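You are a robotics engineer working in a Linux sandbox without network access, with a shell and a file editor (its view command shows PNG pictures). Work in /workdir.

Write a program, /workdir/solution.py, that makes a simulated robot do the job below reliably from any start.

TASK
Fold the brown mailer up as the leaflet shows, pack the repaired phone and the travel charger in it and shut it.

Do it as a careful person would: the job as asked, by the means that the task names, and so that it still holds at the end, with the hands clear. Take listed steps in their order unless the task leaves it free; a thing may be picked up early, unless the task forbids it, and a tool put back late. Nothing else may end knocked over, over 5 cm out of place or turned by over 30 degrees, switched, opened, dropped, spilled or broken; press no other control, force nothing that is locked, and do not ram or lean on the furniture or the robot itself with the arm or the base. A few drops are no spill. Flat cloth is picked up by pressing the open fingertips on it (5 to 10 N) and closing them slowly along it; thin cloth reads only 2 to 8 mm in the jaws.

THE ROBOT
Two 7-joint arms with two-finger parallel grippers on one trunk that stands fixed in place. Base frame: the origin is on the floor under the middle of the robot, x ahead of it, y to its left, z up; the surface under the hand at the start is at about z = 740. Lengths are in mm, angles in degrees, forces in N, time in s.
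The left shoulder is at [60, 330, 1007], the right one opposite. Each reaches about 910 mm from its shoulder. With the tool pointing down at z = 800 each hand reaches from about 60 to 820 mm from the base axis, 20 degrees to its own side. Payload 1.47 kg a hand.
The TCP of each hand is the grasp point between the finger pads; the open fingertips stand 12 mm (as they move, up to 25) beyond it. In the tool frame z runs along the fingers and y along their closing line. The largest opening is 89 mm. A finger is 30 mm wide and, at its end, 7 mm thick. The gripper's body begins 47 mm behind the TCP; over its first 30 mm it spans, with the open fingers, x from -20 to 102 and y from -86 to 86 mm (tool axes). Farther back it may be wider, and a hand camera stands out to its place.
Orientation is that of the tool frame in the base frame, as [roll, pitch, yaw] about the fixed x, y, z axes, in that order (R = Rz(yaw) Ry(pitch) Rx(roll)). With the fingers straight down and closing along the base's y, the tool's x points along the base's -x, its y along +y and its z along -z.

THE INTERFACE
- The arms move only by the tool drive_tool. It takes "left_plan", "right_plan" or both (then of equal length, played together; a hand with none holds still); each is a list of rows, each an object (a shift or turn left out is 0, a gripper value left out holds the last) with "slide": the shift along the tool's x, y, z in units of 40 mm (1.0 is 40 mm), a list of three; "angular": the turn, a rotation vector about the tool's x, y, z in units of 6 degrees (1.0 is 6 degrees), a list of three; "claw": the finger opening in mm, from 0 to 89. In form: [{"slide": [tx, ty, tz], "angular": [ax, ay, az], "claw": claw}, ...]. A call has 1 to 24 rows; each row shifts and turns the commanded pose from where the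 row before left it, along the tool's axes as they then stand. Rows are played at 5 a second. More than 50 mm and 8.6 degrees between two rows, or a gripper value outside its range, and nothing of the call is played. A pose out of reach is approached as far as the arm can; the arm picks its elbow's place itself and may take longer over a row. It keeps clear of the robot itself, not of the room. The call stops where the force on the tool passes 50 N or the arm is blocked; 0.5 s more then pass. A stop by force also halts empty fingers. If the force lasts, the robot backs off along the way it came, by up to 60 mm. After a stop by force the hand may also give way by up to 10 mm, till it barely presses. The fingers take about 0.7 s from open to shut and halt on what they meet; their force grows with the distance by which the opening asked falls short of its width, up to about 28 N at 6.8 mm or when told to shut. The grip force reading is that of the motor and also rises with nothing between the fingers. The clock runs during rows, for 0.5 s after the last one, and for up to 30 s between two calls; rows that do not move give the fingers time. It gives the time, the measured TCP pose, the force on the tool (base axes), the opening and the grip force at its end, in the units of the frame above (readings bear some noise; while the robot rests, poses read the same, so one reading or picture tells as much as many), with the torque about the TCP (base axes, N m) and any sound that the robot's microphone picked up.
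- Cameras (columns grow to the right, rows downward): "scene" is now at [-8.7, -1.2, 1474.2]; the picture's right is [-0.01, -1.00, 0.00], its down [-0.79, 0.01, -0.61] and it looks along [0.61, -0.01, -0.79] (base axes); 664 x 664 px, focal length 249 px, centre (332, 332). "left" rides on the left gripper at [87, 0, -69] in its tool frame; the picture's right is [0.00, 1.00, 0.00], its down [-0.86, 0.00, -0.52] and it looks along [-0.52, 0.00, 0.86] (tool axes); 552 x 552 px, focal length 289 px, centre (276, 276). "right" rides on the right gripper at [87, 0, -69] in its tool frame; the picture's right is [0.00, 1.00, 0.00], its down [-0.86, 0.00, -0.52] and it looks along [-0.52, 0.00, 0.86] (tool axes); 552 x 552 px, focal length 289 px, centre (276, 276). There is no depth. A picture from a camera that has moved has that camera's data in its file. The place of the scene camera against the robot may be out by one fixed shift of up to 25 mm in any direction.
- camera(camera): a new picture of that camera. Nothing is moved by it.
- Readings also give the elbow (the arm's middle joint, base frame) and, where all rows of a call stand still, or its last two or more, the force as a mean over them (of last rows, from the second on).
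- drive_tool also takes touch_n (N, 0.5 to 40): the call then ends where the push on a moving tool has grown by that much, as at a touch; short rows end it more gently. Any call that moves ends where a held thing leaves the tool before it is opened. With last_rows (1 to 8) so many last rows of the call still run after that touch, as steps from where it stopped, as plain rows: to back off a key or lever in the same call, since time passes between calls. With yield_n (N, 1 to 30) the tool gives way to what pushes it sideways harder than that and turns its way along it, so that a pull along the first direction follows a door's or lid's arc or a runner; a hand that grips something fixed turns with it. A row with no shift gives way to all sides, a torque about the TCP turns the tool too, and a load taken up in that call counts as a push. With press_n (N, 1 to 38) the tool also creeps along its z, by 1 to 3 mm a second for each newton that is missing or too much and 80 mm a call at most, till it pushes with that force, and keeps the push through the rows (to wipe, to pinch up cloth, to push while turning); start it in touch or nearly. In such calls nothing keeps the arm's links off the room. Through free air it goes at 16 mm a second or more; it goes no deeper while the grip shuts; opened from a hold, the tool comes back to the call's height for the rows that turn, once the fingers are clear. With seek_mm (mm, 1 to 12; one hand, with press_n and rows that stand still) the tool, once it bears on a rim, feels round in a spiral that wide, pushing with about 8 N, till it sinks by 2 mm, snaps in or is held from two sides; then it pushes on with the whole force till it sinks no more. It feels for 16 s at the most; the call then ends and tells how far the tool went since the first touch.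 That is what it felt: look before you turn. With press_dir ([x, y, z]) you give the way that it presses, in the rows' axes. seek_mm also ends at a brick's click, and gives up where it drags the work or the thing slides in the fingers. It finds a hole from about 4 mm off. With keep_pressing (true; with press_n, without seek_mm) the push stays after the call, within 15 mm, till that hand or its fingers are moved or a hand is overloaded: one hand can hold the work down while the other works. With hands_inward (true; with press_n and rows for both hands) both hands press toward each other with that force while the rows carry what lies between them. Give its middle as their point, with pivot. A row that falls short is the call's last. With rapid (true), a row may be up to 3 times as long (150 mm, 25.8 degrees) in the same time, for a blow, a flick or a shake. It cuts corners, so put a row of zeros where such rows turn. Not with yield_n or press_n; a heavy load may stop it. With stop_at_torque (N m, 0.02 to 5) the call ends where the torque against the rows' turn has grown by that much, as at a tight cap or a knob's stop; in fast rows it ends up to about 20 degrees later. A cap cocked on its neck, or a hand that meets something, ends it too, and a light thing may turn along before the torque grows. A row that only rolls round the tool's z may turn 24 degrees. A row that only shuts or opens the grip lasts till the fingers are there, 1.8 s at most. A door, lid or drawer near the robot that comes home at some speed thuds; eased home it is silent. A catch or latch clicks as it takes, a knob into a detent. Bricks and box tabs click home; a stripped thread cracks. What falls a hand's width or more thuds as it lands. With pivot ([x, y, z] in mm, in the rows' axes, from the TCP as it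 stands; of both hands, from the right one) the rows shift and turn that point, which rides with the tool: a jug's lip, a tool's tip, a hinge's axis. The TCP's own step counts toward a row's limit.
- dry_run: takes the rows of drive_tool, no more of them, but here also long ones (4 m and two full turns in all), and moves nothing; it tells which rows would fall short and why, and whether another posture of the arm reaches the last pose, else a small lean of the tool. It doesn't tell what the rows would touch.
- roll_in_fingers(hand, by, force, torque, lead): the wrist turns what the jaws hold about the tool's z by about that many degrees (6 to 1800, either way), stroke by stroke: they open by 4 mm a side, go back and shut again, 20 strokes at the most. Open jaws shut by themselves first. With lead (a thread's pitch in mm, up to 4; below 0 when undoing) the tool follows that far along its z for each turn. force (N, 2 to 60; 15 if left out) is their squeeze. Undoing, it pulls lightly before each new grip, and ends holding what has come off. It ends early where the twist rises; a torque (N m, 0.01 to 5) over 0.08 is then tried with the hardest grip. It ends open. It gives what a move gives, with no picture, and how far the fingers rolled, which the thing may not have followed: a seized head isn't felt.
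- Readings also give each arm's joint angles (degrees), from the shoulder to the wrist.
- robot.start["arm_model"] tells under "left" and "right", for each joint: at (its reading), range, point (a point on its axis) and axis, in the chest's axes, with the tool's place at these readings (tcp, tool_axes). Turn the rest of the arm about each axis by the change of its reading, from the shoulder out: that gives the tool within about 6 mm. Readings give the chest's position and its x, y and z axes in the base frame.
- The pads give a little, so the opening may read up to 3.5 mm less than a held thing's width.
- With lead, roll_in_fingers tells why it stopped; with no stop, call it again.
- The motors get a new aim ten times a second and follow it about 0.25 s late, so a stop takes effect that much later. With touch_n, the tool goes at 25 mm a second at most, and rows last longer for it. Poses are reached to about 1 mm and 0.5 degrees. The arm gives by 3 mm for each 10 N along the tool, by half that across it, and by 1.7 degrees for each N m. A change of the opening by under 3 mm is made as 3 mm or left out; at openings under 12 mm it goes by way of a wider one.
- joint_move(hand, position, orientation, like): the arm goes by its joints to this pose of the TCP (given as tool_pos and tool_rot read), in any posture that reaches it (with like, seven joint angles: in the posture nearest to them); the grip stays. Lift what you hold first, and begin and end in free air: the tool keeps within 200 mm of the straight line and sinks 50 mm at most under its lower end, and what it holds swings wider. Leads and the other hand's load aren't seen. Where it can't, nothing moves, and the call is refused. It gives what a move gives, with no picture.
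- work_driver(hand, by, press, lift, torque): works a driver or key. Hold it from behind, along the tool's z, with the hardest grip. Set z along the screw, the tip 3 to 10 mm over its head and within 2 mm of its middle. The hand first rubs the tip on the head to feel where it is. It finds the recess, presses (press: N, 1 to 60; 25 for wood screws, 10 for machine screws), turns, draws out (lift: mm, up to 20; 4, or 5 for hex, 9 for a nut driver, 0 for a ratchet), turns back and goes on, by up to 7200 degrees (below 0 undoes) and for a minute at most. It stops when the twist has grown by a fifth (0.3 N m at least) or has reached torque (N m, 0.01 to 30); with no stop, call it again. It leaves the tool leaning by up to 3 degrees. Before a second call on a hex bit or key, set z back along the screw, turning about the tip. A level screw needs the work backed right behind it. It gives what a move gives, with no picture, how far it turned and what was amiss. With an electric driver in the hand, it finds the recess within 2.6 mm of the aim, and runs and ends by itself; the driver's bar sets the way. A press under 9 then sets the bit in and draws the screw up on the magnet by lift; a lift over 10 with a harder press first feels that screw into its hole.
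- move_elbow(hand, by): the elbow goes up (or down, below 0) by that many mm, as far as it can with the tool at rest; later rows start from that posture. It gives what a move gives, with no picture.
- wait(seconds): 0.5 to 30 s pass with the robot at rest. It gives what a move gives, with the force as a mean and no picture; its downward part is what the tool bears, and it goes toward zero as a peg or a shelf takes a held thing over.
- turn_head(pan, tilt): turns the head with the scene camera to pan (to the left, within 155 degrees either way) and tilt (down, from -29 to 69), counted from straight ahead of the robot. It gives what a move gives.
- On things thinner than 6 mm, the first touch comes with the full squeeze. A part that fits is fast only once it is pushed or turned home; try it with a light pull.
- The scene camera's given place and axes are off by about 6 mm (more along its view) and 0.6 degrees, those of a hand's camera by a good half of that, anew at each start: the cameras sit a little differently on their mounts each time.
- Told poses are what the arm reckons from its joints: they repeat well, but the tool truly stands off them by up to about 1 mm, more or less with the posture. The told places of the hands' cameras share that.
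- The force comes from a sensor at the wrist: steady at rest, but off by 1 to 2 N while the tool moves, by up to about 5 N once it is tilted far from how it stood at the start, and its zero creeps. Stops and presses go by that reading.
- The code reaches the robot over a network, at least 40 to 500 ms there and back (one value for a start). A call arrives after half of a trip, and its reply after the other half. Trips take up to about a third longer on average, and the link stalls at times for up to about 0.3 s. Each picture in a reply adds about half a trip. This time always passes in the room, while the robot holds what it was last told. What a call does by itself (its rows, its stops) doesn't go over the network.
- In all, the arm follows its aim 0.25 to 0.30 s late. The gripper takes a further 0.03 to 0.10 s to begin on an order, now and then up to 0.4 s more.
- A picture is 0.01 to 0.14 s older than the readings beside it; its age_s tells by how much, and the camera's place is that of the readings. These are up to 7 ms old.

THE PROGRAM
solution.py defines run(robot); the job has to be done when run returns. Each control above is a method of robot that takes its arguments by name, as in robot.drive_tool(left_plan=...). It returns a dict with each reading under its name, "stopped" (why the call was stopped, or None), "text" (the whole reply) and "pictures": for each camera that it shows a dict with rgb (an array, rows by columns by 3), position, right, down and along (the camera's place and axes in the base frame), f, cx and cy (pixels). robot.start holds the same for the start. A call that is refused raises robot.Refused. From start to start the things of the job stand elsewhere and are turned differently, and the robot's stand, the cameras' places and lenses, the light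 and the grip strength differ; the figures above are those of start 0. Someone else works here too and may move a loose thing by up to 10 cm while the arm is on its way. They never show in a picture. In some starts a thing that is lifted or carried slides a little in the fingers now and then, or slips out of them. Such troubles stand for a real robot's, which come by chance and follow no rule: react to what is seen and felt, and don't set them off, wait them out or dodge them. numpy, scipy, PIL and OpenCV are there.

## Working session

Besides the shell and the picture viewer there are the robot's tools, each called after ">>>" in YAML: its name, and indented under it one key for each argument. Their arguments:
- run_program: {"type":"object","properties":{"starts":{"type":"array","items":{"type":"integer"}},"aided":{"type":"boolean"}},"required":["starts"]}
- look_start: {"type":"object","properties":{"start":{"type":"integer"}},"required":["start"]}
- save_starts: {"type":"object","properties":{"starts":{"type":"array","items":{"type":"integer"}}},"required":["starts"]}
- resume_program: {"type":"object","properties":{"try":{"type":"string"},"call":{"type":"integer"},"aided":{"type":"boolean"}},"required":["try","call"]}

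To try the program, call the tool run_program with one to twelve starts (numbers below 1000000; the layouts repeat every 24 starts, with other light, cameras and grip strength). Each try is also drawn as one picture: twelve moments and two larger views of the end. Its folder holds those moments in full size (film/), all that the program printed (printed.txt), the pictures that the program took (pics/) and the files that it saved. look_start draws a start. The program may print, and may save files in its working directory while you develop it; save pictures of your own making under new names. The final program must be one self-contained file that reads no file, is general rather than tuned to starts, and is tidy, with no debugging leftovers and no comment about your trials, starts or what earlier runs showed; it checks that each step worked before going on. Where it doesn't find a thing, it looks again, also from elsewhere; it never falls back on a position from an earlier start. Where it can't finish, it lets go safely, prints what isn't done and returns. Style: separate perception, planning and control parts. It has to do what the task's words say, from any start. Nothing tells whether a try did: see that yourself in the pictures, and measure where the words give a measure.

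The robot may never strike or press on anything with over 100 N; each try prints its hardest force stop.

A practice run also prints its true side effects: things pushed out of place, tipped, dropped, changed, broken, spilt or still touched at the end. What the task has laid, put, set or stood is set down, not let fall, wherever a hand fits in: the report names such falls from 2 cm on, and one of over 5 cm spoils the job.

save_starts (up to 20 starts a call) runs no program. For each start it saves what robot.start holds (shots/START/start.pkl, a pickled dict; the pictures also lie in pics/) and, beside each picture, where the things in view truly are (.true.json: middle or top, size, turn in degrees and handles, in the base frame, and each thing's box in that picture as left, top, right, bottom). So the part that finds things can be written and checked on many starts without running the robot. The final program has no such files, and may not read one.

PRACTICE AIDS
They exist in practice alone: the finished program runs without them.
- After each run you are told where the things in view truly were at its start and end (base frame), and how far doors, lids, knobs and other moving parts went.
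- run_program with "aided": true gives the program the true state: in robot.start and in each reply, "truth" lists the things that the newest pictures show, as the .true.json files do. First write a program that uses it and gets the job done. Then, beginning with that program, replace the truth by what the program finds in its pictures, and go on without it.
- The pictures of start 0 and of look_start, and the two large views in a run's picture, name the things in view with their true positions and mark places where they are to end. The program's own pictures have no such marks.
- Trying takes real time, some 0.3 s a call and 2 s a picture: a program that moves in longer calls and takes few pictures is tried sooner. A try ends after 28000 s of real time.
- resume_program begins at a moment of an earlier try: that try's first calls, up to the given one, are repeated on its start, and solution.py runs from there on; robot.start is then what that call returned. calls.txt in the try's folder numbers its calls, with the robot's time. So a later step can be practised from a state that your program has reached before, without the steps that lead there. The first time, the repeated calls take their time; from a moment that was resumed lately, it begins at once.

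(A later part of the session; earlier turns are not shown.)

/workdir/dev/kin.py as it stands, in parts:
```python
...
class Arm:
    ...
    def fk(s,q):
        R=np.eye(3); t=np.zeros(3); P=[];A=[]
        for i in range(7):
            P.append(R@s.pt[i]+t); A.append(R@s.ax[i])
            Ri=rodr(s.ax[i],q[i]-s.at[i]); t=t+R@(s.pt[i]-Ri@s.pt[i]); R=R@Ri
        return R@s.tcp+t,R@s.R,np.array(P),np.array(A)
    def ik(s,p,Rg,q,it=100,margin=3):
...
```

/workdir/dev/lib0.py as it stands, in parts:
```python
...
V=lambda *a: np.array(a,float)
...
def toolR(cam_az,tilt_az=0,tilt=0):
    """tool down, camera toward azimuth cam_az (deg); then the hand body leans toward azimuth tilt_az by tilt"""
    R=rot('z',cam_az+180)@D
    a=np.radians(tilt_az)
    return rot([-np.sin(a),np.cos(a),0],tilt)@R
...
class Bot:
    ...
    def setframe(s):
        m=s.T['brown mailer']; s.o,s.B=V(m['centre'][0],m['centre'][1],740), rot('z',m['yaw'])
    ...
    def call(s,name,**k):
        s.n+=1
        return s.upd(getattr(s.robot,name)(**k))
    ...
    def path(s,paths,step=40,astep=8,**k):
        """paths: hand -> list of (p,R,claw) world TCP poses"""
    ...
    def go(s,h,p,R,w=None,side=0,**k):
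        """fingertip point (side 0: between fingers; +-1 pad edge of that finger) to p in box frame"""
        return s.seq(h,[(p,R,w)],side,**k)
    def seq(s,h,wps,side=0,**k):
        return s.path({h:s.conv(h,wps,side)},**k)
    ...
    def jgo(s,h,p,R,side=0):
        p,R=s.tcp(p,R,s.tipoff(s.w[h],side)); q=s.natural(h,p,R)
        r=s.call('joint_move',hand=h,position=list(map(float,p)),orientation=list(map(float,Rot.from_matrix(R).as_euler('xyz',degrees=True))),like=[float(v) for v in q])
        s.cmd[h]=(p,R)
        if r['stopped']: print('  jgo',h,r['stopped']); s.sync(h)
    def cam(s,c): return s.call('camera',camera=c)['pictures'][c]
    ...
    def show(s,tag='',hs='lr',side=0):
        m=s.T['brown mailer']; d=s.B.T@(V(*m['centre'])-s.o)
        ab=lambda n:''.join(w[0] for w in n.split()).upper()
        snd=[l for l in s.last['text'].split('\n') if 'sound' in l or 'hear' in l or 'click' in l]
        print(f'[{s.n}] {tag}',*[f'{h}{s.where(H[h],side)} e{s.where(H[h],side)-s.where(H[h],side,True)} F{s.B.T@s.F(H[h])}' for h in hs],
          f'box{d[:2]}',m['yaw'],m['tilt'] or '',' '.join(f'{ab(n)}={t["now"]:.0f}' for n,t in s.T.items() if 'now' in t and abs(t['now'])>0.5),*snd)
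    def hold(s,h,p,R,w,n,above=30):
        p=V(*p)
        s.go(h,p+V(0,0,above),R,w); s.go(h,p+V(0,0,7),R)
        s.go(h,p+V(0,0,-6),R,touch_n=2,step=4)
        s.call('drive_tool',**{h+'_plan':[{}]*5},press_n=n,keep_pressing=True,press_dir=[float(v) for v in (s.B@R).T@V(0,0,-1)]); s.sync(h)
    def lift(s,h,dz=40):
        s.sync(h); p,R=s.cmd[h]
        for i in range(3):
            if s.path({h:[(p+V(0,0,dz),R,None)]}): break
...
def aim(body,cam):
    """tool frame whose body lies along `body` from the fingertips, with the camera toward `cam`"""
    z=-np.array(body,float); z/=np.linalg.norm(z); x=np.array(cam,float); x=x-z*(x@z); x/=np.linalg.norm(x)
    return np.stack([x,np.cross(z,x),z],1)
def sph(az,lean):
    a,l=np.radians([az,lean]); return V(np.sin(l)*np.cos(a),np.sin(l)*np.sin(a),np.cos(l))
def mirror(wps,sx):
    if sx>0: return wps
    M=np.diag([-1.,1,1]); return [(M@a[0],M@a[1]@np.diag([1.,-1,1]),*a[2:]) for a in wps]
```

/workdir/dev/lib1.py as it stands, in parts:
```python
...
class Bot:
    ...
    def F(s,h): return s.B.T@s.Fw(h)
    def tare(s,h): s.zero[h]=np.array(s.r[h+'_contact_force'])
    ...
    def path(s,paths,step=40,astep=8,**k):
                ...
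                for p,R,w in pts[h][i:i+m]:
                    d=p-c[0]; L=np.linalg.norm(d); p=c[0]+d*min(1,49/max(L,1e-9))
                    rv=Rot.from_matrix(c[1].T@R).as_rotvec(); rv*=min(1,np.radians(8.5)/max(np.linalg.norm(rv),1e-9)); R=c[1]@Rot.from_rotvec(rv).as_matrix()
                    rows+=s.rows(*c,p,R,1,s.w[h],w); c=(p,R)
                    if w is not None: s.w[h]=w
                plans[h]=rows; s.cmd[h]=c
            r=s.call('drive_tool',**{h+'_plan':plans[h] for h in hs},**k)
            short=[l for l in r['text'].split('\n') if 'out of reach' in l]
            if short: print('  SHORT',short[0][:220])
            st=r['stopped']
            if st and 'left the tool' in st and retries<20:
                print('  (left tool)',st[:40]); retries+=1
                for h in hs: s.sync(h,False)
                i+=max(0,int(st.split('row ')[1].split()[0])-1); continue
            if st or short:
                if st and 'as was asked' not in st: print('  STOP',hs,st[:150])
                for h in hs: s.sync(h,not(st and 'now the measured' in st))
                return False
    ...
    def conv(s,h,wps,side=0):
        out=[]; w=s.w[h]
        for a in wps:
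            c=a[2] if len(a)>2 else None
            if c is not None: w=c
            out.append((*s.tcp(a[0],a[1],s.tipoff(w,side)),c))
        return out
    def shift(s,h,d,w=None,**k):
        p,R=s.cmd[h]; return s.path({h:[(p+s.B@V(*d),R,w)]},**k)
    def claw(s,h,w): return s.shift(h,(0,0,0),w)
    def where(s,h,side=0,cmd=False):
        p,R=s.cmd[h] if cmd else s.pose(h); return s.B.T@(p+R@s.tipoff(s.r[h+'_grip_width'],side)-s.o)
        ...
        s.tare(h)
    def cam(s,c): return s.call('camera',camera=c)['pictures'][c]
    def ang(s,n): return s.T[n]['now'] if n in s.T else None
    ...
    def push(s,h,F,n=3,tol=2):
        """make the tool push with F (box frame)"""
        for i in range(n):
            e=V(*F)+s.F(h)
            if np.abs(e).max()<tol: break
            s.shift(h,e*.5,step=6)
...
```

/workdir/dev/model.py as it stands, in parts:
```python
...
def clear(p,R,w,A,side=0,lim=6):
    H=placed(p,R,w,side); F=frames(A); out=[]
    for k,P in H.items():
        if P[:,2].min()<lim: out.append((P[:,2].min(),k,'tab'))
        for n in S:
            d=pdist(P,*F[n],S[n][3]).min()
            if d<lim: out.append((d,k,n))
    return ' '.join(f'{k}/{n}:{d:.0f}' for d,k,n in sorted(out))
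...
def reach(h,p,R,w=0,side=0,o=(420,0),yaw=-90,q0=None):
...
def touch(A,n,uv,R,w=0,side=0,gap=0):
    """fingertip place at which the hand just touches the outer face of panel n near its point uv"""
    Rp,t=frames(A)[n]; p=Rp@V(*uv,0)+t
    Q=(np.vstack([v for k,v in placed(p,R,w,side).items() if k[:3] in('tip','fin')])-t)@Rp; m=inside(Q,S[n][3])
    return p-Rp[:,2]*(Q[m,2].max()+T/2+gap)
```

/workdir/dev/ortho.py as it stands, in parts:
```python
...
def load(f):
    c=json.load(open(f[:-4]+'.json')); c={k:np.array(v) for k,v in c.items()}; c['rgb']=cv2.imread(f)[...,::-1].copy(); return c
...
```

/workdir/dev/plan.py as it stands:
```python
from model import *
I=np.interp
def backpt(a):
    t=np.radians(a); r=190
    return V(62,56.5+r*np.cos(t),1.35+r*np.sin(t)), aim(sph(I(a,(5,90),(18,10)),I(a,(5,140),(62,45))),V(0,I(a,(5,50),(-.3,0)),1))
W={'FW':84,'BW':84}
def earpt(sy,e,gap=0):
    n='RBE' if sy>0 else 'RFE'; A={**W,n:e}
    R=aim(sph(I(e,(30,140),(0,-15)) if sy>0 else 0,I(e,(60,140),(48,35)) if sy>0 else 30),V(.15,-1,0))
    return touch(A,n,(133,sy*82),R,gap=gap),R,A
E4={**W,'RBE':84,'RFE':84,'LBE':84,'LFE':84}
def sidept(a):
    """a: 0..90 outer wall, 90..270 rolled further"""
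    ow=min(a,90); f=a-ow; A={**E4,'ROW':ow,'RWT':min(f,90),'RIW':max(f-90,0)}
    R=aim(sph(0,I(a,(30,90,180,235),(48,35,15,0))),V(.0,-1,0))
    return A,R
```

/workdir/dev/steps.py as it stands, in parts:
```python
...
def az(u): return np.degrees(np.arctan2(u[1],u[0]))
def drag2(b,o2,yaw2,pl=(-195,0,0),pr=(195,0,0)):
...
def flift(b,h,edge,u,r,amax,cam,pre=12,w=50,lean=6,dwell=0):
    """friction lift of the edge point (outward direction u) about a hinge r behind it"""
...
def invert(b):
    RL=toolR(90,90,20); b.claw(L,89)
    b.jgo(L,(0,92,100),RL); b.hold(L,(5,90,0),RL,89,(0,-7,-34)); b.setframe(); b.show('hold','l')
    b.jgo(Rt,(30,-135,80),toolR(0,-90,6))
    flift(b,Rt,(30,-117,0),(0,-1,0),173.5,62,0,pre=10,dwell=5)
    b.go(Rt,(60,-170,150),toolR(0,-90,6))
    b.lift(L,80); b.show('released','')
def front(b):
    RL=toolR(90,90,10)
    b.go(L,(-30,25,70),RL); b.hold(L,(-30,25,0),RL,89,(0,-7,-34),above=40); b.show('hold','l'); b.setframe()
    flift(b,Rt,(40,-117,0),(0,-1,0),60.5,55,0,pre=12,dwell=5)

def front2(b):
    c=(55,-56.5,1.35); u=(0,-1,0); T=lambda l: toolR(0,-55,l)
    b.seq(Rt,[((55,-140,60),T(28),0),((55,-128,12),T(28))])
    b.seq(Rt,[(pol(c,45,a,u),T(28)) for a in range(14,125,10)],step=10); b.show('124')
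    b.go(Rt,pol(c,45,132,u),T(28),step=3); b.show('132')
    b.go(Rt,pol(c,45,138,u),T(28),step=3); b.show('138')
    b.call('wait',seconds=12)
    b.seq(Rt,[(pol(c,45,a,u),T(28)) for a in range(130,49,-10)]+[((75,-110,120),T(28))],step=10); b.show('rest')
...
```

```bash
cd /workdir/dev; cat > steps2.py <<'E'
from steps import *
from plan import *
def place(b,o=(435,0),yaw=-90):
    for i in range(4):
        y=az(b.B[:,0])
        if np.hypot(*(b.o[:2]-o))<12 and abs(y-yaw)<3: break
        drag2(b,b.o[:2]+(V(*o)-b.o[:2])*1.15,y+(yaw-y)*1.15)
        print('  box',b.o,az(b.B[:,0]))
def backwall(b):
    b.lift(L,110); b.setframe(); RL=toolR(-90,-90,10)
    b.jgo(L,(-20,-18,110),RL); b.hold(L,(-20,-18,0),RL,89,(0,0,-20),above=70); b.show('hold','l'); b.setframe()
    p,T=backpt(7)
    b.jgo(Rt,p+V(110,0,100),T)
    b.seq(Rt,[(p+V(50,10,15),T),(p,T)]); b.show('under','r')
    for a0,a1 in ((10,50),(50,105)):
        b.seq(Rt,[backpt(a) for a in range(a0,a1+1,5)],step=18); b.show(f'a{a1}','r')
    b.call('wait',seconds=3)
    b.seq(Rt,[backpt(a) for a in range(100,29,-10)]); b.show('back','')
    b.lift(L,90); b.setframe(); RL=toolR(180,180,20)
    b.go(L,(-170,-18,110),toolR(-135,180,10))
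    b.hold(L,(-195,0,0),RL,89,(0,0,-25),above=60); b.show('hold','l'); b.setframe()
    for a0,a1 in ((30,100),(100,130),(130,135),(135,140),(140,145)):
        b.seq(Rt,[backpt(a) for a in range(a0+5,a1+1,5)],step=18); b.show(f'a{a1}','r')
    b.call('wait',seconds=12); b.show('held','r')
    b.seq(Rt,[backpt(a) for a in range(130,59,-10)]); b.shift(Rt,(130,0,0)); b.show('rest','')
def hands(sx): return (Rt,L) if sx>0 else (L,Rt)
def holdbase(b,sx,F=(0,0,-25)):
    h=hands(sx)[1]; (p,R),=mirror([(V(-40,-3,0),aim(sph(180,20),V(-1,0,0)))],sx); d=-R[:,2]
    b.claw(h,0); b.jgo(h,p+d*110+V(0,-15,0),R); b.go(h,p+d*85,R); b.go(h,p+d*25,R)
    b.hold(h,p+V(0,0,4),R,0,V(*F)*V(sx,1,1),above=15); b.show('hold',h[0]); b.setframe()
def ears(b,sx):
    h=hands(sx)[0]; b.claw(h,0)
    for sy in (1,-1):
        P=lambda e,gap=0: earpt(sy,e,gap)[:2]; p,R=P(0,10)
        up=(p+V(60,0,90),R)
        if sy>0: b.jgo(h,*mirror([up],sx)[0])
        b.seq(h,mirror([up,(p+V(35,0,10),R),(p,R)],sx))
        for e0,e1 in ((0,90),(100,130),(140,140)):
            b.seq(h,mirror([P(e) for e in range(e0,e1+1,10)],sx),step=10); b.show(f'e{e1}',h[0])
        b.call('wait',seconds=12); b.show('held',h[0])
        p,R=P(70)
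        b.seq(h,mirror([P(e) for e in range(130,69,-10)]+[(p+V(40,0,15),R),(p+V(70,0,70),R)],sx),step=20); b.show('rest','')
E
cat > ../solution.py <<'E'
import sys; sys.path.insert(0,'/workdir/dev')
from steps2 import *
def run(robot):
    b=Bot(robot)
    place(b); invert(b); front(b); front2(b); print('CP',b.n)
    backwall(b); print('CP',b.n)
    ears(b,1); print('CP',b.n)
    b.lift(L,100); b.shift(L,(-60,0,0)); holdbase(b,-1); ears(b,-1); print('CP',b.n)
    b.cam('scene')
E
python -c "
from model import *
print(np.degrees(ARM['right'].lo),np.degrees(ARM['right'].hi))"
```

```text
[-175. -116. -175.   -3. -175.  -95. -175.] [175. 118. 175. 181. 175. 178. 175.]
```

>>> run_program:
  starts: [9]
  aided: true

```text
start 9: the program crashed; ended at 130 s after 80 calls; force stops 0; side effects: mailer is still touched; mailer front is still touched; picture: runs/032_start9/film.png
truly, at the start (base frame, mm): brown mailer middle [566.0, 38.0, 741.0], turned -69.0 degrees; repaired phone middle [728.0, -282.0, 748.0], turned 112.0 degrees; brown mailer inside top [569.0, 40.0, 743.0], turned -69.0 degrees; travel charger middle [763.0, -177.0, 750.0], turned -32.0 degrees; brown mailer left front ear middle [443.0, 120.0, 741.0], turned to -0.0 degrees (shut 90.0, open 0.0); brown mailer left wall top middle [508.0, 191.0, 741.0], turned to 0.0 degrees (shut 90.0, open 0.0); brown mailer left inner wall middle [496.0, 222.0, 741.0], turned to 0.0 degrees (shut 90.0, open 0.0); brown mailer left outer wall middle [520.0, 159.0, 741.0], turned to -0.0 degrees (shut 90.0, open 0.0); brown mailer front wall middle [485.0, 8.0, 741.0], turned to 0.0 degrees (shut 90.0, open 0.0); brown mailer left back ear middle [603.0, 181.0, 741.0], turned to 0.0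 degrees (shut 90.0, open 0.0); brown mailer right front ear middle [528.0, -104.0, 741.0], turned to -0.0 degrees (shut 90.0, open 0.0); brown mailer back wall middle [647.0, 69.0, 741.0], turned to -0.0 degrees (shut 90.0, open 0.0); brown mailer left lid wing middle [688.0, 202.0, 741.0], turned to 0.0 degrees (shut 90.0, open 0.0); brown mailer right inner wall middle [635.0, -145.0, 741.0], turned to 0.0 degrees (shut 90.0, open 0.0); brown mailer right wall top middle [624.0, -114.0, 741.0], turned to 0.0 degrees (shut 90.0, open 0.0); brown mailer lid middle [727.0, 100.0, 741.0], turned to -0.0 degrees (shut 90.0, open 0.0)
truly, at the end (base frame, mm): brown mailer middle [448.0, 1.0, 741.0], turned -84.0 degrees; repaired phone middle [728.0, -282.0, 748.0], turned 112.0 degrees; brown mailer inside top [452.0, 2.0, 743.0], turned -84.0 degrees; travel charger middle [763.0, -177.0, 750.0], turned -32.0 degrees; brown mailer front wall middle [382.0, -5.0, 770.0], turned to 71.8 degrees (shut 90.0, open 0.0); brown mailer left front ear middle [371.0, 114.0, 769.0], turned to -0.1 degrees (shut 90.0, open 0.0); brown mailer left outer wall middle [435.0, 130.0, 742.0], turned to 0.0 degrees (shut 90.0, open 0.0); brown mailer back wall middle [533.0, 10.0, 753.0], turned to 21.3 degrees (shut 90.0, open 0.0); brown mailer right front ear middle [395.0, -125.0, 769.0], turned to -0.1 degrees (shut 90.0, open 0.0); brown mailer left wall top middle [432.0, 163.0, 742.0], turned to -0.1 degrees (shut 90.0, open 0.0); brown mailer right outer wall middle [461.0, -127.0, 742.0], turned to 0.0 degrees (shut 90.0, open 0.0); brown mailer left back ear middle [519.0, 129.0, 752.0], turned to 0.1 degrees (shut 90.0, open 0.0); brown mailer left inner wall middle [428.0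, 196.0, 742.0], turned to 0.1 degrees (shut 90.0, open 0.0); brown mailer right back ear middle [543.0, -110.0, 752.0], turned to 0.1 degrees (shut 90.0, open 0.0); brown mailer right wall top middle [464.0, -161.0, 742.0], turned to -0.0 degrees (shut 90.0, open 0.0); brown mailer lid middle [612.0, 18.0, 783.0], turned to -0.3 degrees (shut 90.0, open 0.0)
truly, parts that move: brown mailer left front ear turns from 90 (shut) to 0 (open) degrees: -0 at the start, -0.1 to -0 on the way, -0.1 at the end; brown mailer left wall top turns from 90 (shut) to 0 (open) degrees: 0 at the start, -0.1 to 0 on the way, -0.1 at the end; brown mailer left inner wall turns from 90 (shut) to 0 (open) degrees: 0 at the start, 0 to 0.1 on the way, 0.1 at the end; brown mailer left outer wall turns from 90 (shut) to 0 (open) degrees: -0 at the start, -0 to 2.3 on the way, 0 at the end; brown mailer front wall turns from 90 (shut) to 0 (open) degrees: 0 at the start, 0 to 133.4 on the way, 71.8 at the end; brown mailer left back ear turns from 90 (shut) to 0 (open) degrees: 0 at the start, 0 to 0.1 on the way, 0.1 at the end; brown mailer right front ear turns from 90 (shut) to 0 (open) degrees: -0 at the start, -0.1 to -0 on the way, -0.1 at the end; brown mailer back wall turns from 90 (shut) to 0 (open) degrees: -0 at the start, -0 to 59.1 on the way, 21.3 at the end
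4  
[10] dragged l[-196.5    6.9    2.5] F[-5.   4.2 13.3] r[193.2   8.7   2.7] F[ 0.5  6.5 14.3] box[-0.4 31.7] 5  
[11] up box[ 0.7 28.7] 5  
  box [444.  -8. 740.] -88.0
[20] pressed l[-185.7    2.8    2.5] F[-2.1 -4.9 11.9] r[204.1  18.4   2.6] F[ 2.  -5.8 13.7] box[ 9.1 10.4] 2  
[21] dragged l[-191.3    3.2    2.5] F[ 4.  -0.3 11.1] r[195.7   6.7   2.5] F[ 3.8  5.  11.7] box[4.2 6.4] 1  
[22] up box[4.2 6.4] 1  
  box [440.  -3. 740.] -89.00000000000001
[32] hold l[ 4.  89.4  6.6] F[-1.7  2.8 34.6]   
[40] preload r[  29.3 -116.8    0.4] F[-0.9 -9.6  1.8]   
[42] lifted r[ 29.6 -24.7 154.1] F[ 1.5 -5.7  7.3] box[-0.5 28. ] 0 tilt59 LOW=2 FW=7 BW=59 ROW=2
[43] off box[0.1 3. ] 0 tilt20 FW=1 BW=20
[46] released box[-3.1 -5.9] 0 tilt20 LOW=1 ROW=1
[54] hold l[-31.6  25.3   3.9] F[-1.8  6.4 32.9] box[-3.2 -8.9] 0  LOW=0 BW=21 ROW=0
[61] preload r[  40.1 -116.4    0.7] F[ -0.7 -11.6   3.1]   
[62] lifted r[ 41.4 -93.6  46.5] F[  4.1 -10.2   5.7] box[1. 1.] 1  LOW=1 FW=49 ROW=1
[63] off box[1. 1.] 1  FW=22
[65] 124 l[-30.6  35.8   3. ] F[-3.3  7.8 32.2] r[ 55.1 -34.1  38.8] F[ 0.5 -3.9  1.8] box[3.1 5.9] 4  FW=116 BW=22 ROW=0
[66] 132 l[-30.5  35.7   3. ] F[-3.3  7.6 32.3] r[ 54.9 -29.   36. ] F[ 0.3 -3.4  3.1] box[3.1 5.9] 4  FW=125
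[67] 138 l[-30.5  35.7   3. ] F[-3.3  7.4 33. ] r[ 54.4 -24.8  32.7] F[ 0.1 -2.6  3.7] box[3.1 5.9] 4  LOW=0 FW=133
[69] rest l[-30.3  35.4   3. ] F[-3.7  7.1 32.8] r[  75.1 -111.2  120.2] F[-0.1  0.1 -0.2] box[3.1 5.9] 4  FW=79
CP 69
  (left tool) stopped in row 3 (left hand): the held t
[80] hold l[-19.2 -21.9   4.9] F[-1.8 -1.1 19.2] box[-0.9 13.1] 1  FW=72 BW=21
Traceback (most recent call last):
  File "solution.py", line 6, in run
    backwall(b); print('CP',b.n)
    ~~~~~~~~^^^
  File "/workdir/dev/steps2.py", line 13, in backwall
    b.jgo(Rt,p+V(110,0,100),T)
    ~~~~~^^^^^^^^^^^^^^^^^^^^^
  File "/workdir/dev/lib1.py", line 109, in jgo
    r=s.call('joint_move',hand=h,position=list(map(float,p)),orientation=list(map(float,Rot.from_matrix(R).as_euler('xyz',degrees=True))),like=[float(v) for v in q])
                                                                                                                                                                  ^
TypeError: 'NoneType' object is not iterable
```

```bash
cd /workdir/dev; cat >> plan.py <<'E'
def frontpt(a,gap=0):
    A={'FW':a,'BW':84}; R=aim(sph(-55,I(a,(20,70,130),(55,35,15))),V(.3,-.4,1) if 0 else sph(35,90))
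    return touch(A,'FW',(55,-104),R,gap=gap),R,A
E
cat > t1.py <<'E'
from plan import *
for a in (12,20,30,45,70,90,120,140):
    p,R,A=frontpt(a); print(a,p,clear(p,R,0,A,lim=8),reach('right',p,R,o=(430,0)))
p,T=backpt(7)
for d in ((45,5,70),(45,5,15),(0,0,0)): print(clear(p+V(*d),T,0,{'BW':22},lim=15),[reach('right',p+V(*d),T,o=(x,0)) is not None for x in (420,430,440,450)])
R=toolR(-90,-90,15); print(clear(V(-20,-22,6.5),R,89,{'BW':112},lim=15),reach('left',V(-20,-22,6),R,89))
R=toolR(-90,-90,0)
for f in (90,140): print(clear(V(-40,12,3),R,89,{'BW':86,'FW':f},lim=15),reach('left',V(-40,12,3),R,89))
E
python t1.py
```

```text
12 [  55.  -108.7  -15.9] lnk+/tab:-23 tip+/tab:-21 fin+/tab:-20 tip-/tab:-16 body/tab:-13 fin-/tab:-10 fin-/FW:-1 lnk-/FW:8 [ 76  54 -11 165  22 -86 117]
20 [  55.  -109.5   -5.3] lnk+/tab:-12 tip+/tab:-11 fin+/tab:-10 tip-/tab:-5 body/tab:-2 fin-/FW:-1 fin-/tab:1 [ 79  52 -14 167  21 -84 119]
30 [  55.  -109.2    5.2] fin-/FW:0 tip+/tab:0 fin+/tab:2 lnk+/tab:4 tip-/tab:5 [ 69  41  -6 169  20 -77 108]
45 [  55.  -104.9   20.1] fin-/FW:-0 tip-/FW:6 [ 74  26 -14 173  16 -60 105]
70 [ 55.  -90.   39.7] fin-/FW:-0 tip-/FW:4 [ 67   5 -10 171  23 -31  89]
90 [ 55.  -71.1  48.9] tip-/FW:-0 fin-/FW:2 tip+/FW:5 [ 51   1   7 161  53 -14  59]
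120 [ 55.  -43.3  48.6] tip-/FW:-0 tip+/FW:3 [ 40   0   0 154 -10   7 104]
140 [ 55.  -25.8  38.7] tip-/FW:-0 tip+/FW:2 [ 38   5   0 149  -5  11  98]
 [True, True, True, True]
 [True, True, True, True]
tip-/tab:10 tip+/tab:12 fin-/tab:14 [True, True, True, True]
tip-/B:-0 tip+/B:-0 tip-/tab:3 tip+/tab:3 body/TF:8 fin-/B:11 fin+/B:11 fin-/tab:13 fin+/tab:13 [  40   17    2  138  -39   17 -101]
tip+/B:0 tip-/B:0 tip+/tab:3 tip-/tab:3 tip+/LOW:6 cam/FW:8 fin+/B:11 fin-/B:11 fin+/LOW:11 fin+/tab:14 fin-/tab:14 [  35   22    3  128   -2   30 -141]
tip+/B:0 tip-/B:0 tip+/tab:3 tip-/tab:3 fin-/FW:6 fin+/FW:6 tip+/LOW:6 fin+/LFE:7 lnk-/FW:7 lnk+/FW:7 lnk+/LFE:8 fin+/B:11 fin-/B:11 fin+/LOW:11 fin+/tab:14 fin-/tab:14 [  35   22    3  128   -2   30 -141]
```

```bash
cd /workdir/dev; python - <<'E'
import re
s=open('plan.py').read()
s=s[:s.index('def frontpt')]+'''def frontpt(a,gap=0):
    A={'FW':a,'BW':84}; R=rot('x',I(a,(30,70,130),(32,25,5)))@rot('y',14)@toolR(0)
    return touch(A,'FW',(55,-105),R,gap=gap),R,A
'''
open('plan.py','w').write(s)
s=open('steps2.py').read()
a=s.index('def backwall'); e=s.index('def hands')
s=s[:a]+'''def backwall(b):
    RL=toolR(-90,-90,15)
    b.jgo(L,(-20,-22,130),RL); b.hold(L,(-20,-22,0),RL,89,(0,0,-20),above=70); b.show('hold','l'); b.setframe()
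    p,T=backpt(7)
    b.jgo(Rt,p+V(50,5,80),T)
    b.seq(Rt,[(p+V(45,5,15),T),(p,T)]); b.show('under','r')
    for a0,a1 in ((10,50),(50,110)):
        b.seq(Rt,[backpt(a) for a in range(a0,a1+1,5)],step=18); b.show(f'a{a1}','r')
    b.call('wait',seconds=3)
    b.seq(Rt,[backpt(a) for a in range(100,29,-10)]); b.show('back','')
    b.lift(L,90); b.show('lifted',''); b.setframe(); RL=toolR(180,180,20)
    b.go(L,(-170,-18,110),toolR(-135,180,10))
    b.hold(L,(-195,0,0),RL,89,(0,0,-25),above=60); b.show('hold','l'); b.setframe()
    for a0,a1 in ((30,100),(100,130),(130,135),(135,140),(140,145)):
        b.seq(Rt,[backpt(a) for a in range(a0+5,a1+1,5)],step=18); b.show(f'a{a1}','r')
    b.call('wait',seconds=12); b.show('held','r')
    b.seq(Rt,[backpt(a) for a in range(130,59,-10)]); b.shift(Rt,(130,0,0)); b.show('rest','')
def frontwall(b):
    b.lift(L,90); RL=toolR(-90); b.go(L,(-170,-18,110),toolR(-135,180,10))
    b.hold(L,(-40,12,0),RL,89,(0,-7,-34),above=90); b.show('hold','l'); b.setframe()
    b.jgo(Rt,(55,-135,110),toolR(0,-90,6))
    flift(b,Rt,(45,-117,0),(0,-1,0),60.5,88,0,pre=12,dwell=5)
    b.push(L,(0,0,-25))
    P=lambda a,gap=0: frontpt(a,gap)[:2]; p,R=P(30)
    b.seq(Rt,[(p+V(0,-35,60),R,0),(p+V(0,-22,0),R),(p,R)]); b.show('under','r')
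    for a0,a1 in ((30,60),(60,120),(120,130),(130,140),(140,145)):
        b.seq(Rt,[P(a) for a in range(a0+5,a1+1,5)],step=10); b.show(f'a{a1}','r')
    b.call('wait',seconds=12)
    p,R=P(70); b.seq(Rt,[P(a) for a in range(130,69,-10)]+[(p+V(0,-10,70),R)],step=15); b.show('rest')
'''+s[e:]
open('steps2.py','w').write(s)
E
cat > t1.py <<'E'
from plan import *
for a in (20,30,45,70,90,120,140):
    p,R,A=frontpt(a); print(a,p,clear(p,R,0,A,lim=8),reach('right',p,R,o=(430,0)))
E
python t1.py
cat > ../solution.py <<'E'
import sys; sys.path.insert(0,'/workdir/dev')
from steps2 import *
def run(robot):
    b=Bot(robot)
    place(b,(425,0)); invert(b); b.claw(Rt,0); print('CP',b.n)
    backwall(b); print('CP',b.n)
    frontwall(b); print('CP',b.n)
    b.lift(L,100); holdbase(b,1); ears(b,1); print('CP',b.n)
    b.lift(L,100); b.shift(L,(-100,0,0)); holdbase(b,-1); ears(b,-1); print('CP',b.n)
    b.cam('scene')
E
```

```text
20 [  55.  -111.3   -7.4] tip+/tab:-14 tip-/tab:-11 fin+/tab:-8 fin-/tab:-1 fin-/FW:-0 [ 63  21   6 166  40 -41 116]
30 [  55.  -109.7    6.3] tip+/tab:-0 fin-/FW:-0 tip-/tab:3 fin+/tab:5 [ 62  17   8 167  44 -39 112]
45 [  55.  -103.6   22.9] fin-/FW:-0 tip-/FW:6 [ 55  10  14 166  49 -31 104]
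70 [ 55.  -85.9  42.2] fin-/FW:0 tip-/FW:6 [ 62   3   2 160  65 -17  84]
90 [ 55.  -68.   49.9] fin-/FW:0 tip-/FW:3 [ 37  -3   0 161 -27  -1 152]
120 [ 55.  -39.8  47.7] tip-/FW:0 fin-/FW:2 tip+/FW:5 [ 42   2  -1 150  23  14 107]
140 [ 55.  -24.5  38.7] tip-/FW:0 tip+/FW:4 fin-/FW:6 [ 35   6   3 145  26  18 103]
```

>>> run_program:
  starts: [9]
  aided: true

```text
start 9: the program crashed; ended at 212 s after 125 calls; force stops 0; side effects: mailer is still touched; mailer front is still touched; mailer right front ear is still touched; picture: runs/033_start9/film.png
truly, at the start (base frame, mm): brown mailer middle [566.0, 38.0, 741.0], turned -69.0 degrees; repaired phone middle [728.0, -282.0, 748.0], turned 112.0 degrees; brown mailer inside top [569.0, 40.0, 743.0], turned -69.0 degrees; travel charger middle [763.0, -177.0, 750.0], turned -32.0 degrees; brown mailer left front ear middle [443.0, 120.0, 741.0], turned to -0.0 degrees (shut 90.0, open 0.0); brown mailer left wall top middle [508.0, 191.0, 741.0], turned to 0.0 degrees (shut 90.0, open 0.0); brown mailer left inner wall middle [496.0, 222.0, 741.0], turned to 0.0 degrees (shut 90.0, open 0.0); brown mailer left outer wall middle [520.0, 159.0, 741.0], turned to -0.0 degrees (shut 90.0, open 0.0); brown mailer front wall middle [485.0, 8.0, 741.0], turned to 0.0 degrees (shut 90.0, open 0.0); brown mailer left back ear middle [603.0, 181.0, 741.0], turned to 0.0 degrees (shut 90.0, open 0.0); brown mailer right front ear middle [528.0, -104.0, 741.0], turned to -0.0 degrees (shut 90.0, open 0.0); brown mailer back wall middle [647.0, 69.0, 741.0], turned to -0.0 degrees (shut 90.0, open 0.0); brown mailer left lid wing middle [688.0, 202.0, 741.0], turned to 0.0 degrees (shut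 90.0, open 0.0); brown mailer right inner wall middle [635.0, -145.0, 741.0], turned to 0.0 degrees (shut 90.0, open 0.0); brown mailer right wall top middle [624.0, -114.0, 741.0], turned to 0.0 degrees (shut 90.0, open 0.0); brown mailer lid middle [727.0, 100.0, 741.0], turned to -0.0 degrees (shut 90.0, open 0.0)
truly, at the end (base frame, mm): brown mailer middle [258.0, 14.0, 742.0], turned -136.0 degrees; repaired phone middle [728.0, -282.0, 748.0], turned 112.0 degrees; brown mailer inside top [261.0, 11.0, 743.0], turned -136.0 degrees; travel charger middle [763.0, -177.0, 750.0], turned -32.0 degrees; brown mailer left front ear middle [286.0, 159.0, 742.0], turned to 0.0 degrees (shut 90.0, open 0.0); brown mailer left outer wall middle [351.0, 103.0, 742.0], turned to 0.8 degrees (shut 90.0, open 0.0); brown mailer front wall middle [198.0, 77.0, 742.0], turned to 0.0 degrees (shut 90.0, open 0.0); brown mailer left wall top middle [376.0, 126.0, 742.0], turned to -0.2 degrees (shut 90.0, open 0.0); brown mailer left inner wall middle [400.0, 149.0, 743.0], turned to -0.0 degrees (shut 90.0, open 0.0); brown mailer left back ear middle [398.0, 42.0, 763.0], turned to 0.6 degrees (shut 90.0, open 0.0); brown mailer back wall middle [312.0, -42.0, 764.0], turned to 46.3 degrees (shut 90.0, open 0.0); brown mailer right front ear middle [112.0, -7.0, 742.0], turned to -0.0 degrees (shut 90.0, open 0.0); brown mailer left lid wing middle [432.0, -9.0, 826.0], turned to 0.6 degrees (shut 90.0, open 0.0); brown mailer lid middle [353.0, -85.0, 825.0], turned to -0.0 degrees (shut 90.0, open 0.0); brown mailer right outer wall middle [165.0, -75.0, 742.0], turned to 0.6 degrees (shut 90.0, open 0.0); brown mailer right back ear middle [224.0, -124.0, 763.0],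 turned to 0.3 degrees (shut 90.0, open 0.0)
truly, parts that move: brown mailer left front ear turns from 90 (shut) to 0 (open) degrees: -0 at the start, -1.4 to 0.1 on the way, 0 at the end; brown mailer left wall top turns from 90 (shut) to 0 (open) degrees: 0 at the start, -0.2 to 0 on the way, -0.2 at the end; brown mailer left inner wall turns from 90 (shut) to 0 (open) degrees: 0 at the start, 0 to 0.1 on the way, -0 at the end; brown mailer left outer wall turns from 90 (shut) to 0 (open) degrees: -0 at the start, -0 to 5.6 on the way, 0.8 at the end; brown mailer front wall turns from 90 (shut) to 0 (open) degrees: 0 at the start, -100.5 to 7.8 on the way, 0 at the end; brown mailer left back ear turns from 90 (shut) to 0 (open) degrees: 0 at the start, 0 to 0.6 on the way, 0.6 at the end; brown mailer right front ear turns from 90 (shut) to 0 (open) degrees: -0 at the start, -0 to -0 on the way, -0 at the end; brown mailer back wall turns from 90 (shut) to 0 (open) degrees: -0 at the start, -0 to 103.7 on the way, 46.3 at the end
ot's body; short by 5.0 mm and 0.0 degrees)
  SHORT right hand out of reach, approached as far as the arm can: row 1 (row 1: the arm would meet the robot's body; short by 5.0 mm and 0.0 degrees)
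[97] preload r[  39.6 -103.1    5.8] F[-14.1  26.7 -12.3] box[-0.8 42.4] 4 tilt62 LOW=1 FW=-96 BW=62 LLW=1 ROW=1
[98] lifted r[ 38.2 -50.9  60.9] F[-17.4  23.4 -10.7] box[-2.4 73.5] 4 tilt94 FW=-87 BW=94
[99] off box[-0.4 47.4] 5 tilt68 FW=-49 BW=67
  SHORT right hand out of reach, approached as far as the arm can: row 6 (row 6: the arm would meet the robot's body; short by 17.0 mm and 0.0 degrees)
[103] under r[  55.2 -135.    21.9] F[-15.7  28.8 -13.7] box[ 0.4 33.3] 5 tilt52 BW=51
  SHORT right hand out of reach, approached as far as the arm can: row 5 (row 5: the arm would meet the robot's body; short by 9.0 mm and 0.0 degrees)
[104] a60 r[  49.8 -103.6    9.7] F[-16.   29.1 -13.9] box[ 0.4 33.3] 5 tilt51 
  (left tool) stopped in row 5 (left hand): the held t
[106] a120 r[ 54.7 -40.5  49. ] F[-15.3  27.4 -12.6] box[ 1.8 46.8] 5 tilt64 FW=-78 BW=64
[107] a130 r[ 54.9 -32.8  44.5] F[-14.4  27.1 -12.3] box[ 2.2 51.8] 6 tilt67 FW=-88 BW=67
[108] a140 r[ 54.8 -25.7  39.4] F[-14.9  26.9 -12.2] box[ 2.8 54. ] 6 tilt69 FW=-97 BW=69
[109] a145 r[ 55.2 -22.5  36.4] F[-15.   26.8 -12.3] box[ 2.8 55.4] 6 tilt69 FW=-100
[111] rest l[-117.5  157.3    0.8] F[-0.6  1.   5. ] r[ 55.1 -95.9 112. ] F[-15.9  29.1 -14.1] box[ 5.  39.9] 6 tilt52 FW=-60 BW=51
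CP 111
[124] hold l[-39.8  -2.8   7.3] F[ 1.1  1.4 21.6] box[33.2 54.8] 2  FW=0 LBE=1 BW=46
Traceback (most recent call last):
  File "solution.py", line 8, in run
    b.lift(L,100); holdbase(b,1); ears(b,1); print('CP',b.n)
                                  ~~~~^^^^^
  File "/workdir/dev/steps2.py", line 48, in ears
    if sy>0: b.jgo(h,*mirror([up],sx)[0])
             ~~~~~^^^^^^^^^^^^^^^^^^^^^^^
  File "/workdir/dev/lib1.py", line 109, in jgo
    r=s.call('joint_move',hand=h,position=list(map(float,p)),orientation=list(map(float,Rot.from_matrix(R).as_euler('xyz',degrees=True))),like=[float(v) for v in q])
                                                                                                                                                                  ^
TypeError: 'NoneType' object is not iterable
```

```bash
cd /workdir; cut -c1-170 runs/033_start9/printed.txt | sed -n 5,42p
```

```text
[20] pressed l[-185.6    2.2    2.4] F[-2.  -4.5 12.6] r[204.4  18.2   2.7] F[ 2.2 -5.4 14.6] box[ 9.1 10.4] 2  
[21] dragged l[-190.8    3.4    2.7] F[ 3.7 -0.7 12.6] r[196.    8.1   2.6] F[ 4.6  6.2 14. ] box[4.2 8.4] 1  
[22] up box[4.2 6.4] 1  
  box [430.  -3. 740.] -89.00000000000001
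[32] hold l[ 5.3 88.9  6.5] F[-1.3  4.1 33.2]   
[39] preload r[  30.2 -117.     0.5] F[ 0.  -8.7  2.8]   
[41] lifted r[ 30.4 -25.3 153.5] F[ 3.5 -6.8  8.9] box[ 0.5 27. ] 0 tilt59 LOW=2 FW=8 BW=59 ROW=2
[42] off box[0.1 3. ] 0 tilt20 FW=1 BW=20
[45] released box[-3.1 -4.9] 0 tilt20 LOW=1 ROW=1
CP 46
[53] hold l[-20.2 -22.    6.1] F[-1.7 -1.9 20.9] box[-3.1 -7.9] 0  LOW=0 BW=21 ROW=0
[55] under r[ 61.5 245.   25. ] F[0.3 0.2 0.1]   
[56] a50 r[ 62.  178.4 146.9] F[ 0.8  0.7 -0.3]   BW=51 L=7 TF=1
[57] a110 r[ 63.2  -5.2 182.2] F[-0.6  7.8  2.1] box[ 1. -1.] -1 tilt1 BW=104 L=9 TF=8
[59] back box[ 1. -1.] -1  BW=52 L=1 TF=1
[61] lifted box[-1.1 -3. ] -1  
  SHORT left hand out of reach, approached as far as the arm can: row 4 (row 4: joint 2, 7 at its end (1 is at the shoulder); short by 9.0 mm and 7.0 degrees)
  SHORT left hand out of reach, approached as far as the arm can: row 1 (row 1: joint 2, 7 at its end (1 is at the shoulder); short by 3.0 mm and 1.0 degrees)
  SHORT left hand out of reach, approached as far as the arm can: row 2 (row 2: joint 2, 7 at its end (1 is at the shoulder); short by 5.0 mm and 1.0 degrees)
  SHORT left hand out of reach, approached as far as the arm can: row 2 (row 2: joint 2, 7 at its end (1 is at the shoulder); short by 5.0 mm and 1.0 degrees)
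[69] hold l[-177.5  -14.1   42.4] F[0.1 0.2 0.6]   
[70] a100 r[ 62.   23.3 187.8] F[ 0.6 -0.3  0.3] box[ -32. -116.] -21  BW=63 L=2
[71] a130 r[ 62.4 -66.2 146. ] F[ 0.3 -0.1  0.5] box[ -47. -161.] -35  BW=64
[72] a135 r[ 62.2 -77.8 135.6] F[0.7 0.1 1.7] box[ -50. -167.] -37  
[73] a140 r[ 62.6 -90.  122.1] F[ 0.4 -0.4  1.1] box[ -72. -183.] -42  BW=57
[74] a145 r[ 62.3 -99.1 109.5] F[ 0.5 -0.2  0.6] box[ -92. -191.] -47  BW=51 L=1
[75] held r[ 62.4 -99.  109.5] F[ 0.3 -0.5  0.4] box[ -92. -191.] -47  
[77] rest box[ -93. -191.] -47  
CP 77
[87] hold l[-37.7  12.4   0.7] F[-0.3  7.1 33.7] box[ -76. -174.] -48 tilt50 BW=49 L=0
  SHORT right hand out of reach, approached as far as the arm can: row 1 (row 1: the arm would meet the robot's body; short by 5.0 mm and 0.0 degrees)
  SHORT right hand out of reach, approached as far as the arm can: row 1 (row 1: the arm would meet the robot's body; short by 5.0 mm and 0.0 degrees)
  SHORT right hand out of reach, approached as far as the arm can: row 1 (row 1: the arm would meet the robot's body; short by 5.0 mm and 0.0 degrees)
[97] preload r[  39.6 -103.1    5.8] F[-14.1  26.7 -12.3] box[-0.8 42.4] 4 tilt62 LOW=1 FW=-96 BW=62 LLW=1 ROW=1
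[98] lifted r[ 38.2 -50.9  60.9] F[-17.4  23.4 -10.7] box[-2.4 73.5] 4 tilt94 FW=-87 BW=94
[99] off box[-0.4 47.4] 5 tilt68 FW=-49 BW=67
  SHORT right hand out of reach, approached as far as the arm can: row 6 (row 6: the arm would meet the robot's body; short by 17.0 mm and 0.0 degrees)
[103] under r[  55.2 -135.    21.9] F[-15.7  28.8 -13.7] box[ 0.4 33.3] 5 tilt52 BW=51
```

```bash
cd /workdir; sed -n 46,50p runs/033_start9/calls.txt | cut -c1-400; cd dev; python -c "
from model import *
a=ARM['left']; x,R,P,A=a.fk(np.zeros(7)); print(P,A,x,R)
R=toolR(-90,-90,15); print(reach('left',V(-20,-22,130),R,89,o=(435,0)))
R=toolR(180,180,20); print(reach('left',V(-195,0,0),R,89,o=(435,0)))
import glob,pickle
for i in range(24):
    d=pickle.load(open(f'/workdir/shots/{i}/start.pkl','rb')); a=Arm(d,'left'); print(i,a.pt[0],a.pt[1],d['chest position'],end=' | ')
"
```

```text
46 70.4 s drive_tool
47 74.1 s joint_move
48 75.5 s drive_tool
49 76.8 s drive_tool
50 77.7 s drive_tool
[[  60.1  330.  1007. ]
 [  60.1  330.  1007. ]
 [  60.1  330.  1300. ]
 [ 112.6  329.9 1300. ]
 [  35.2  329.9 1642.5]
 [  35.2  329.9 1642.5]
 [ -40.8  330.  1739.5]] [[ 0.  0. -1.]
 [ 0.  1.  0.]
 [-0.  0. -1.]
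 [ 0.  1.  0.]
 [-0.  0. -1.]
 [ 0.  1. -0.]
 [-0. -0. -1.]] [ -40.8  330.  1889.3] [[-1. -0.  0.]
 [ 0. -1.  0.]
 [ 0.  0.  1.]]
[  47    0   -2  135  -18   35 -121]
[ 13  13   2 145  48  26  60]
0 [  60.1  330.  1007. ] [  60.1  330.  1007. ] [0.1, 0.0, 1007.0] | 1 [  60.1  329.9 1007.1] [  60.1  329.9 1007.1] [0.1, -0.1, 1007.1] | 2 [  59.9  330.2 1007. ] [  59.9  330.2 1007. ] [-0.1, 0.2, 1007.0] | 3 [  60.   330.  1007.1] [  60.   330.  1007.1] [0.0, -0.0, 1007.1] | 4 [  59.9  330.2 1007. ] [  59.9  330.2 1007. ] [-0.1, 0.2, 1007.0] | 5 [  59.9  330.  1007.1] [  59.9  330.  1007.1] [-0.1, -0.0, 1007.1] | 6 [  60.   329.8 1006.9] [  60.   329.8 1006.9] [-0.0, -0.2, 1006.9] | 7 [  60.1  330.  1007.1] [  60.1  330.  1007.1] [0.1, 0.0, 1007.1] | 8 [  59.9  330.1 1006.9] [  59.9  330.1 1006.9] [-0.1, 0.1, 1006.9] | 9 [  59.9  330.  1007. ] [  59.9  330.  1007. ] [-0.1, -0.0, 1007.0] | 10 [  60.   330.1 1007. ] [  60.   330.1 1007. ] [-0.0, 0.1, 1007.0] | 11 [  60.1  329.9 1007. ] [  60.1  329.9 1007. ] [0.1, -0.1, 1007.0] | 12 [  60.1  330.1 1007.1] [  60.1  330.1 1007.1] [0.1, 0.1, 1007.1] | 13 [  60.1  330.1 1007. ] [  60.1  330.1 1007. ] [0.1, 0.1, 1007.0] | 14 [  60.1  330.1 1007. ] [  60.1  330.1 1007. ] [0.1, 0.1, 1007.0] | 15 [  60.1  329.9 1007. ] [  60.1  329.9 1007. ] [0.1, -0.1, 1007.0] | 16 [  59.9  330.  1007. ] [  59.9  330.  1007. ] [-0.1, 0.0, 1007.0] | 17 [  60.1  330.  1007.1] [  60.1  330.  1007.1] [0.1, -0.0, 1007.1] | 18 [  59.8  330.  1006.9] [  59.8  330.  1006.9] [-0.2, 0.0, 1006.9] | 19 [  60.1  329.8 1007. ] [  60.1  329.8 1007. ] [0.1, -0.2, 1007.0] | 20 [  60.   329.9 1007.3] [  60.   329.9 1007.3] [0.0, -0.1, 1007.3] | 21 [  60.   329.9 1006.9] [  60.   329.9 1006.9] [-0.0, -0.1, 1006.9] | 22 [  59.9  329.9 1007. ] [  59.9  329.9 1007. ] [-0.1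, -0.1, 1007.0] | 23 [  60.1  330.1 1007. ] [  60.1  330.1 1007. ] [0.1, 0.1, 1007.0] | 
```

```bash
cd /workdir/dev; python - <<'E'
s=open('lib1.py').read()
s=s.replace("""            if short: print('  SHORT',short[0][:220])
""","""            if short: print('  SHORT',short[0][:220],[s.r[h+'_joint angles'] for h in hs]); raise SystemExit
""")
s=s.replace("""    def cam(s,c):""","""    def posture(s,h,poses):
        arm=Arm(s.model,h); sg=-1 if h=='left' else 1; best=None
        m=len(poses)//2; p,R=poses[m]; az=np.arctan2(*(p-R[:,2]*200-arm.pt[0])[1::-1])
        for q3 in (0,-.7*sg):
          for q7 in (-2,0,2):
            for q5 in (-.8,.8):
                q,ok=arm.ik(p,R,np.array([az*sg*0-az-q3,0.3,q3,2.0,q5,1.0,q7]),it=50)
                if not ok: continue
                Q={m:q}
                for i in list(range(m+1,len(poses)))+list(range(m-1,-1,-1)):
                    Q[i],ok=arm.ik(*poses[i],Q[i-1 if i>m else i+1],it=25)
                    if not ok: break
                if not ok: continue
                A=np.array([Q[i] for i in range(len(poses))]); mar=np.minimum(A-arm.lo,arm.hi-A).min()
                c=3*max(0,.6-mar)+np.abs(A[:,2]).max()*.5+1.5*max(0,.4-A[:,5].min())+.2*np.abs(A[:,4]).max()
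                if best is None or c<best[0]: best=(c,A)
        return None if best is None else np.degrees(best[1])
    def enter(s,h,wps,side=0):
        \"\"\"joint move to the first waypoint, in a posture that suits all of them\"\"\"
        poses=[a[:2] for a in s.conv(h,wps,side)]; A=s.posture(h,poses); p,R=poses[0]
        r=s.call('joint_move',hand=h,position=list(map(float,p)),orientation=list(map(float,Rot.from_matrix(R).as_euler('xyz',degrees=True))),like=[float(v) for v in A[0]])
        s.cmd[h]=(p,R); s.tare(h)
        if r['stopped']: print('  enter',h,r['stopped']); raise SystemExit
        if getattr(s,'dbg',0): print('  q',A[0].round(),A[len(A)//2].round(),A[-1].round())
    def out(s,h,x=230,z=130):
        p=s.where(h,cmd=True); R=s.B.T@s.cmd[h][1]; sx=1 if h=='right' else -1
        s.seq(h,[(V(p[0],p[1],max(p[2],z)),R),(V(sx*max(x,sx*p[0]),np.clip(p[1],-60,0),max(p[2],z)),R)])
    def cam(s,c):""")
open('lib1.py','w').write(s)
s=open('steps2.py').read()
a=s.index('def backwall')
s=s[:a]+'''def hands(sx): return (Rt,L) if sx>0 else (L,Rt)
def holdat(b,h,p,R,w,F,z=120):
    p=V(*p); sx=1 if h==Rt else -1; d=-R[:,2]/-R[2,2]
    if b.F(h)[2]>6: b.lift(h,5)
    b.shift(h,b.B.T@-b.cmd[h][1][:,2]*70 if b.where(h)[2]<60 else (0,0,0)); b.out(h); b.claw(h,w)
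    way=[(V(sx*230,-20,130),R),(p+d*z,R),(p+d*30,R),(p,R)]
    b.enter(h,way); b.seq(h,way[1:3]); b.hold(h,p+V(0,0,3),R,w,F,above=15); b.show('hold',h[0]); b.setframe()
def back_1(b):
    holdat(b,L,(-20,-22,0),toolR(-90,-90,15),89,(0,0,-20))
    p,T=backpt(7); way=[(p+V(50,5,80),T),(p+V(45,5,15),T),(p,T)]
    b.enter(Rt,way+[backpt(a) for a in range(10,146,15)]); b.seq(Rt,way[1:])
    b.seq(Rt,[backpt(a) for a in range(10,106,5)],step=18); b.show('a105','r')
    b.call('wait',seconds=3)
    b.seq(Rt,[backpt(a) for a in range(100,29,-10)]); b.show('back','')
def back_2(b):
    holdat(b,L,(-195,0,0),toolR(180,180,20),89,(0,0,-25))
    for a0,a1 in ((30,100),(100,130),(130,135),(135,140),(140,145)):
        b.seq(Rt,[backpt(a) for a in range(a0+5,a1+1,5)],step=18); b.show(f'a{a1}','r')
    b.call('wait',seconds=12); b.show('held','r')
    b.seq(Rt,[backpt(a) for a in range(130,59,-10)]); b.shift(Rt,(130,0,0)); b.out(Rt); b.show('rest','')
def frontwall(b):
    holdat(b,L,(-40,12,0),toolR(-90),89,(0,-7,-34))
    P=lambda a,gap=0: frontpt(a,gap)[:2]; R=toolR(0,-90,6)
    b.enter(Rt,[(V(200,-100,130),R),(V(45,-125,0),R)]+[P(a) for a in (30,70,110,140)]); b.go(Rt,(45,-110,100),R)
    flift(b,Rt,(45,-117,0),(0,-1,0),60.5,88,0,pre=12,dwell=5)
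    b.push(L,(0,0,-25))
    p,R=P(30)
    b.seq(Rt,[(p+V(0,-35,60),R,0),(p+V(0,-22,0),R),(p,R)]); b.show('under','r')
    for a0,a1 in ((30,60),(60,120),(120,130),(130,140),(140,145)):
        b.seq(Rt,[P(a) for a in range(a0+5,a1+1,5)],step=10); b.show(f'a{a1}','r')
    b.call('wait',seconds=12)
    p,R=P(70); b.seq(Rt,[P(a) for a in range(130,69,-10)]+[(p+V(0,-10,70),R)],step=15); b.show('rest')
def holdbase(b,sx,F=(0,0,-25)):
    h=hands(sx)[1]; (p,R),=mirror([(V(-40,-3,0),aim(sph(180,20),V(-1,0,0)))],sx)
    holdat(b,h,p,R,0,V(*F)*V(sx,1,1))
def ears(b,sx):
    h=hands(sx)[0]
    if b.F(h)[2]>6: b.lift(h,5)
    if b.where(h)[2]<60: b.shift(h,b.B.T@-b.cmd[h][1][:,2]*80)
    b.out(h); b.claw(h,0)
    for sy in (1,-1):
        P=lambda e,gap=0: earpt(sy,e,gap)[:2]; p,R=P(0,10)
        up=(p+V(70,0,80),R)
        if sy>0: b.enter(h,mirror([(V(240,0,130),R),up]+[earpt(y,e)[:2] for y in (1,-1) for e in (0,70,140)],sx))
        b.seq(h,mirror([up,(p+V(35,0,10),R),(p,R)],sx))
        for e0,e1 in ((0,90),(100,130),(140,140)):
            b.seq(h,mirror([P(e) for e in range(e0,e1+1,10)],sx),step=10); b.show(f'e{e1}',h[0])
        b.call('wait',seconds=12); b.show('held',h[0])
        p,R=P(70)
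        b.seq(h,mirror([P(e) for e in range(130,69,-10)]+[(p+V(40,0,15),R),(p+V(70,0,70),R)],sx),step=20); b.show('rest','')
'''
open('steps2.py','w').write(s)
E
cat > ../solution.py <<'E'
import sys; sys.path.insert(0,'/workdir/dev')
from steps2 import *
def run(robot):
    b=Bot(robot,True); b.dbg=1
    back_2(b); print('CP',b.n)
    frontwall(b); print('CP',b.n)
    holdbase(b,1); ears(b,1); print('CP',b.n)
    b.out(Rt); b.lift(L,5); b.shift(L,b.B.T@-b.cmd[L][1][:,2]*80); b.out(L)
    holdbase(b,-1); ears(b,-1); print('CP',b.n)
    b.cam('scene')
E
```

```text
(no output)
```

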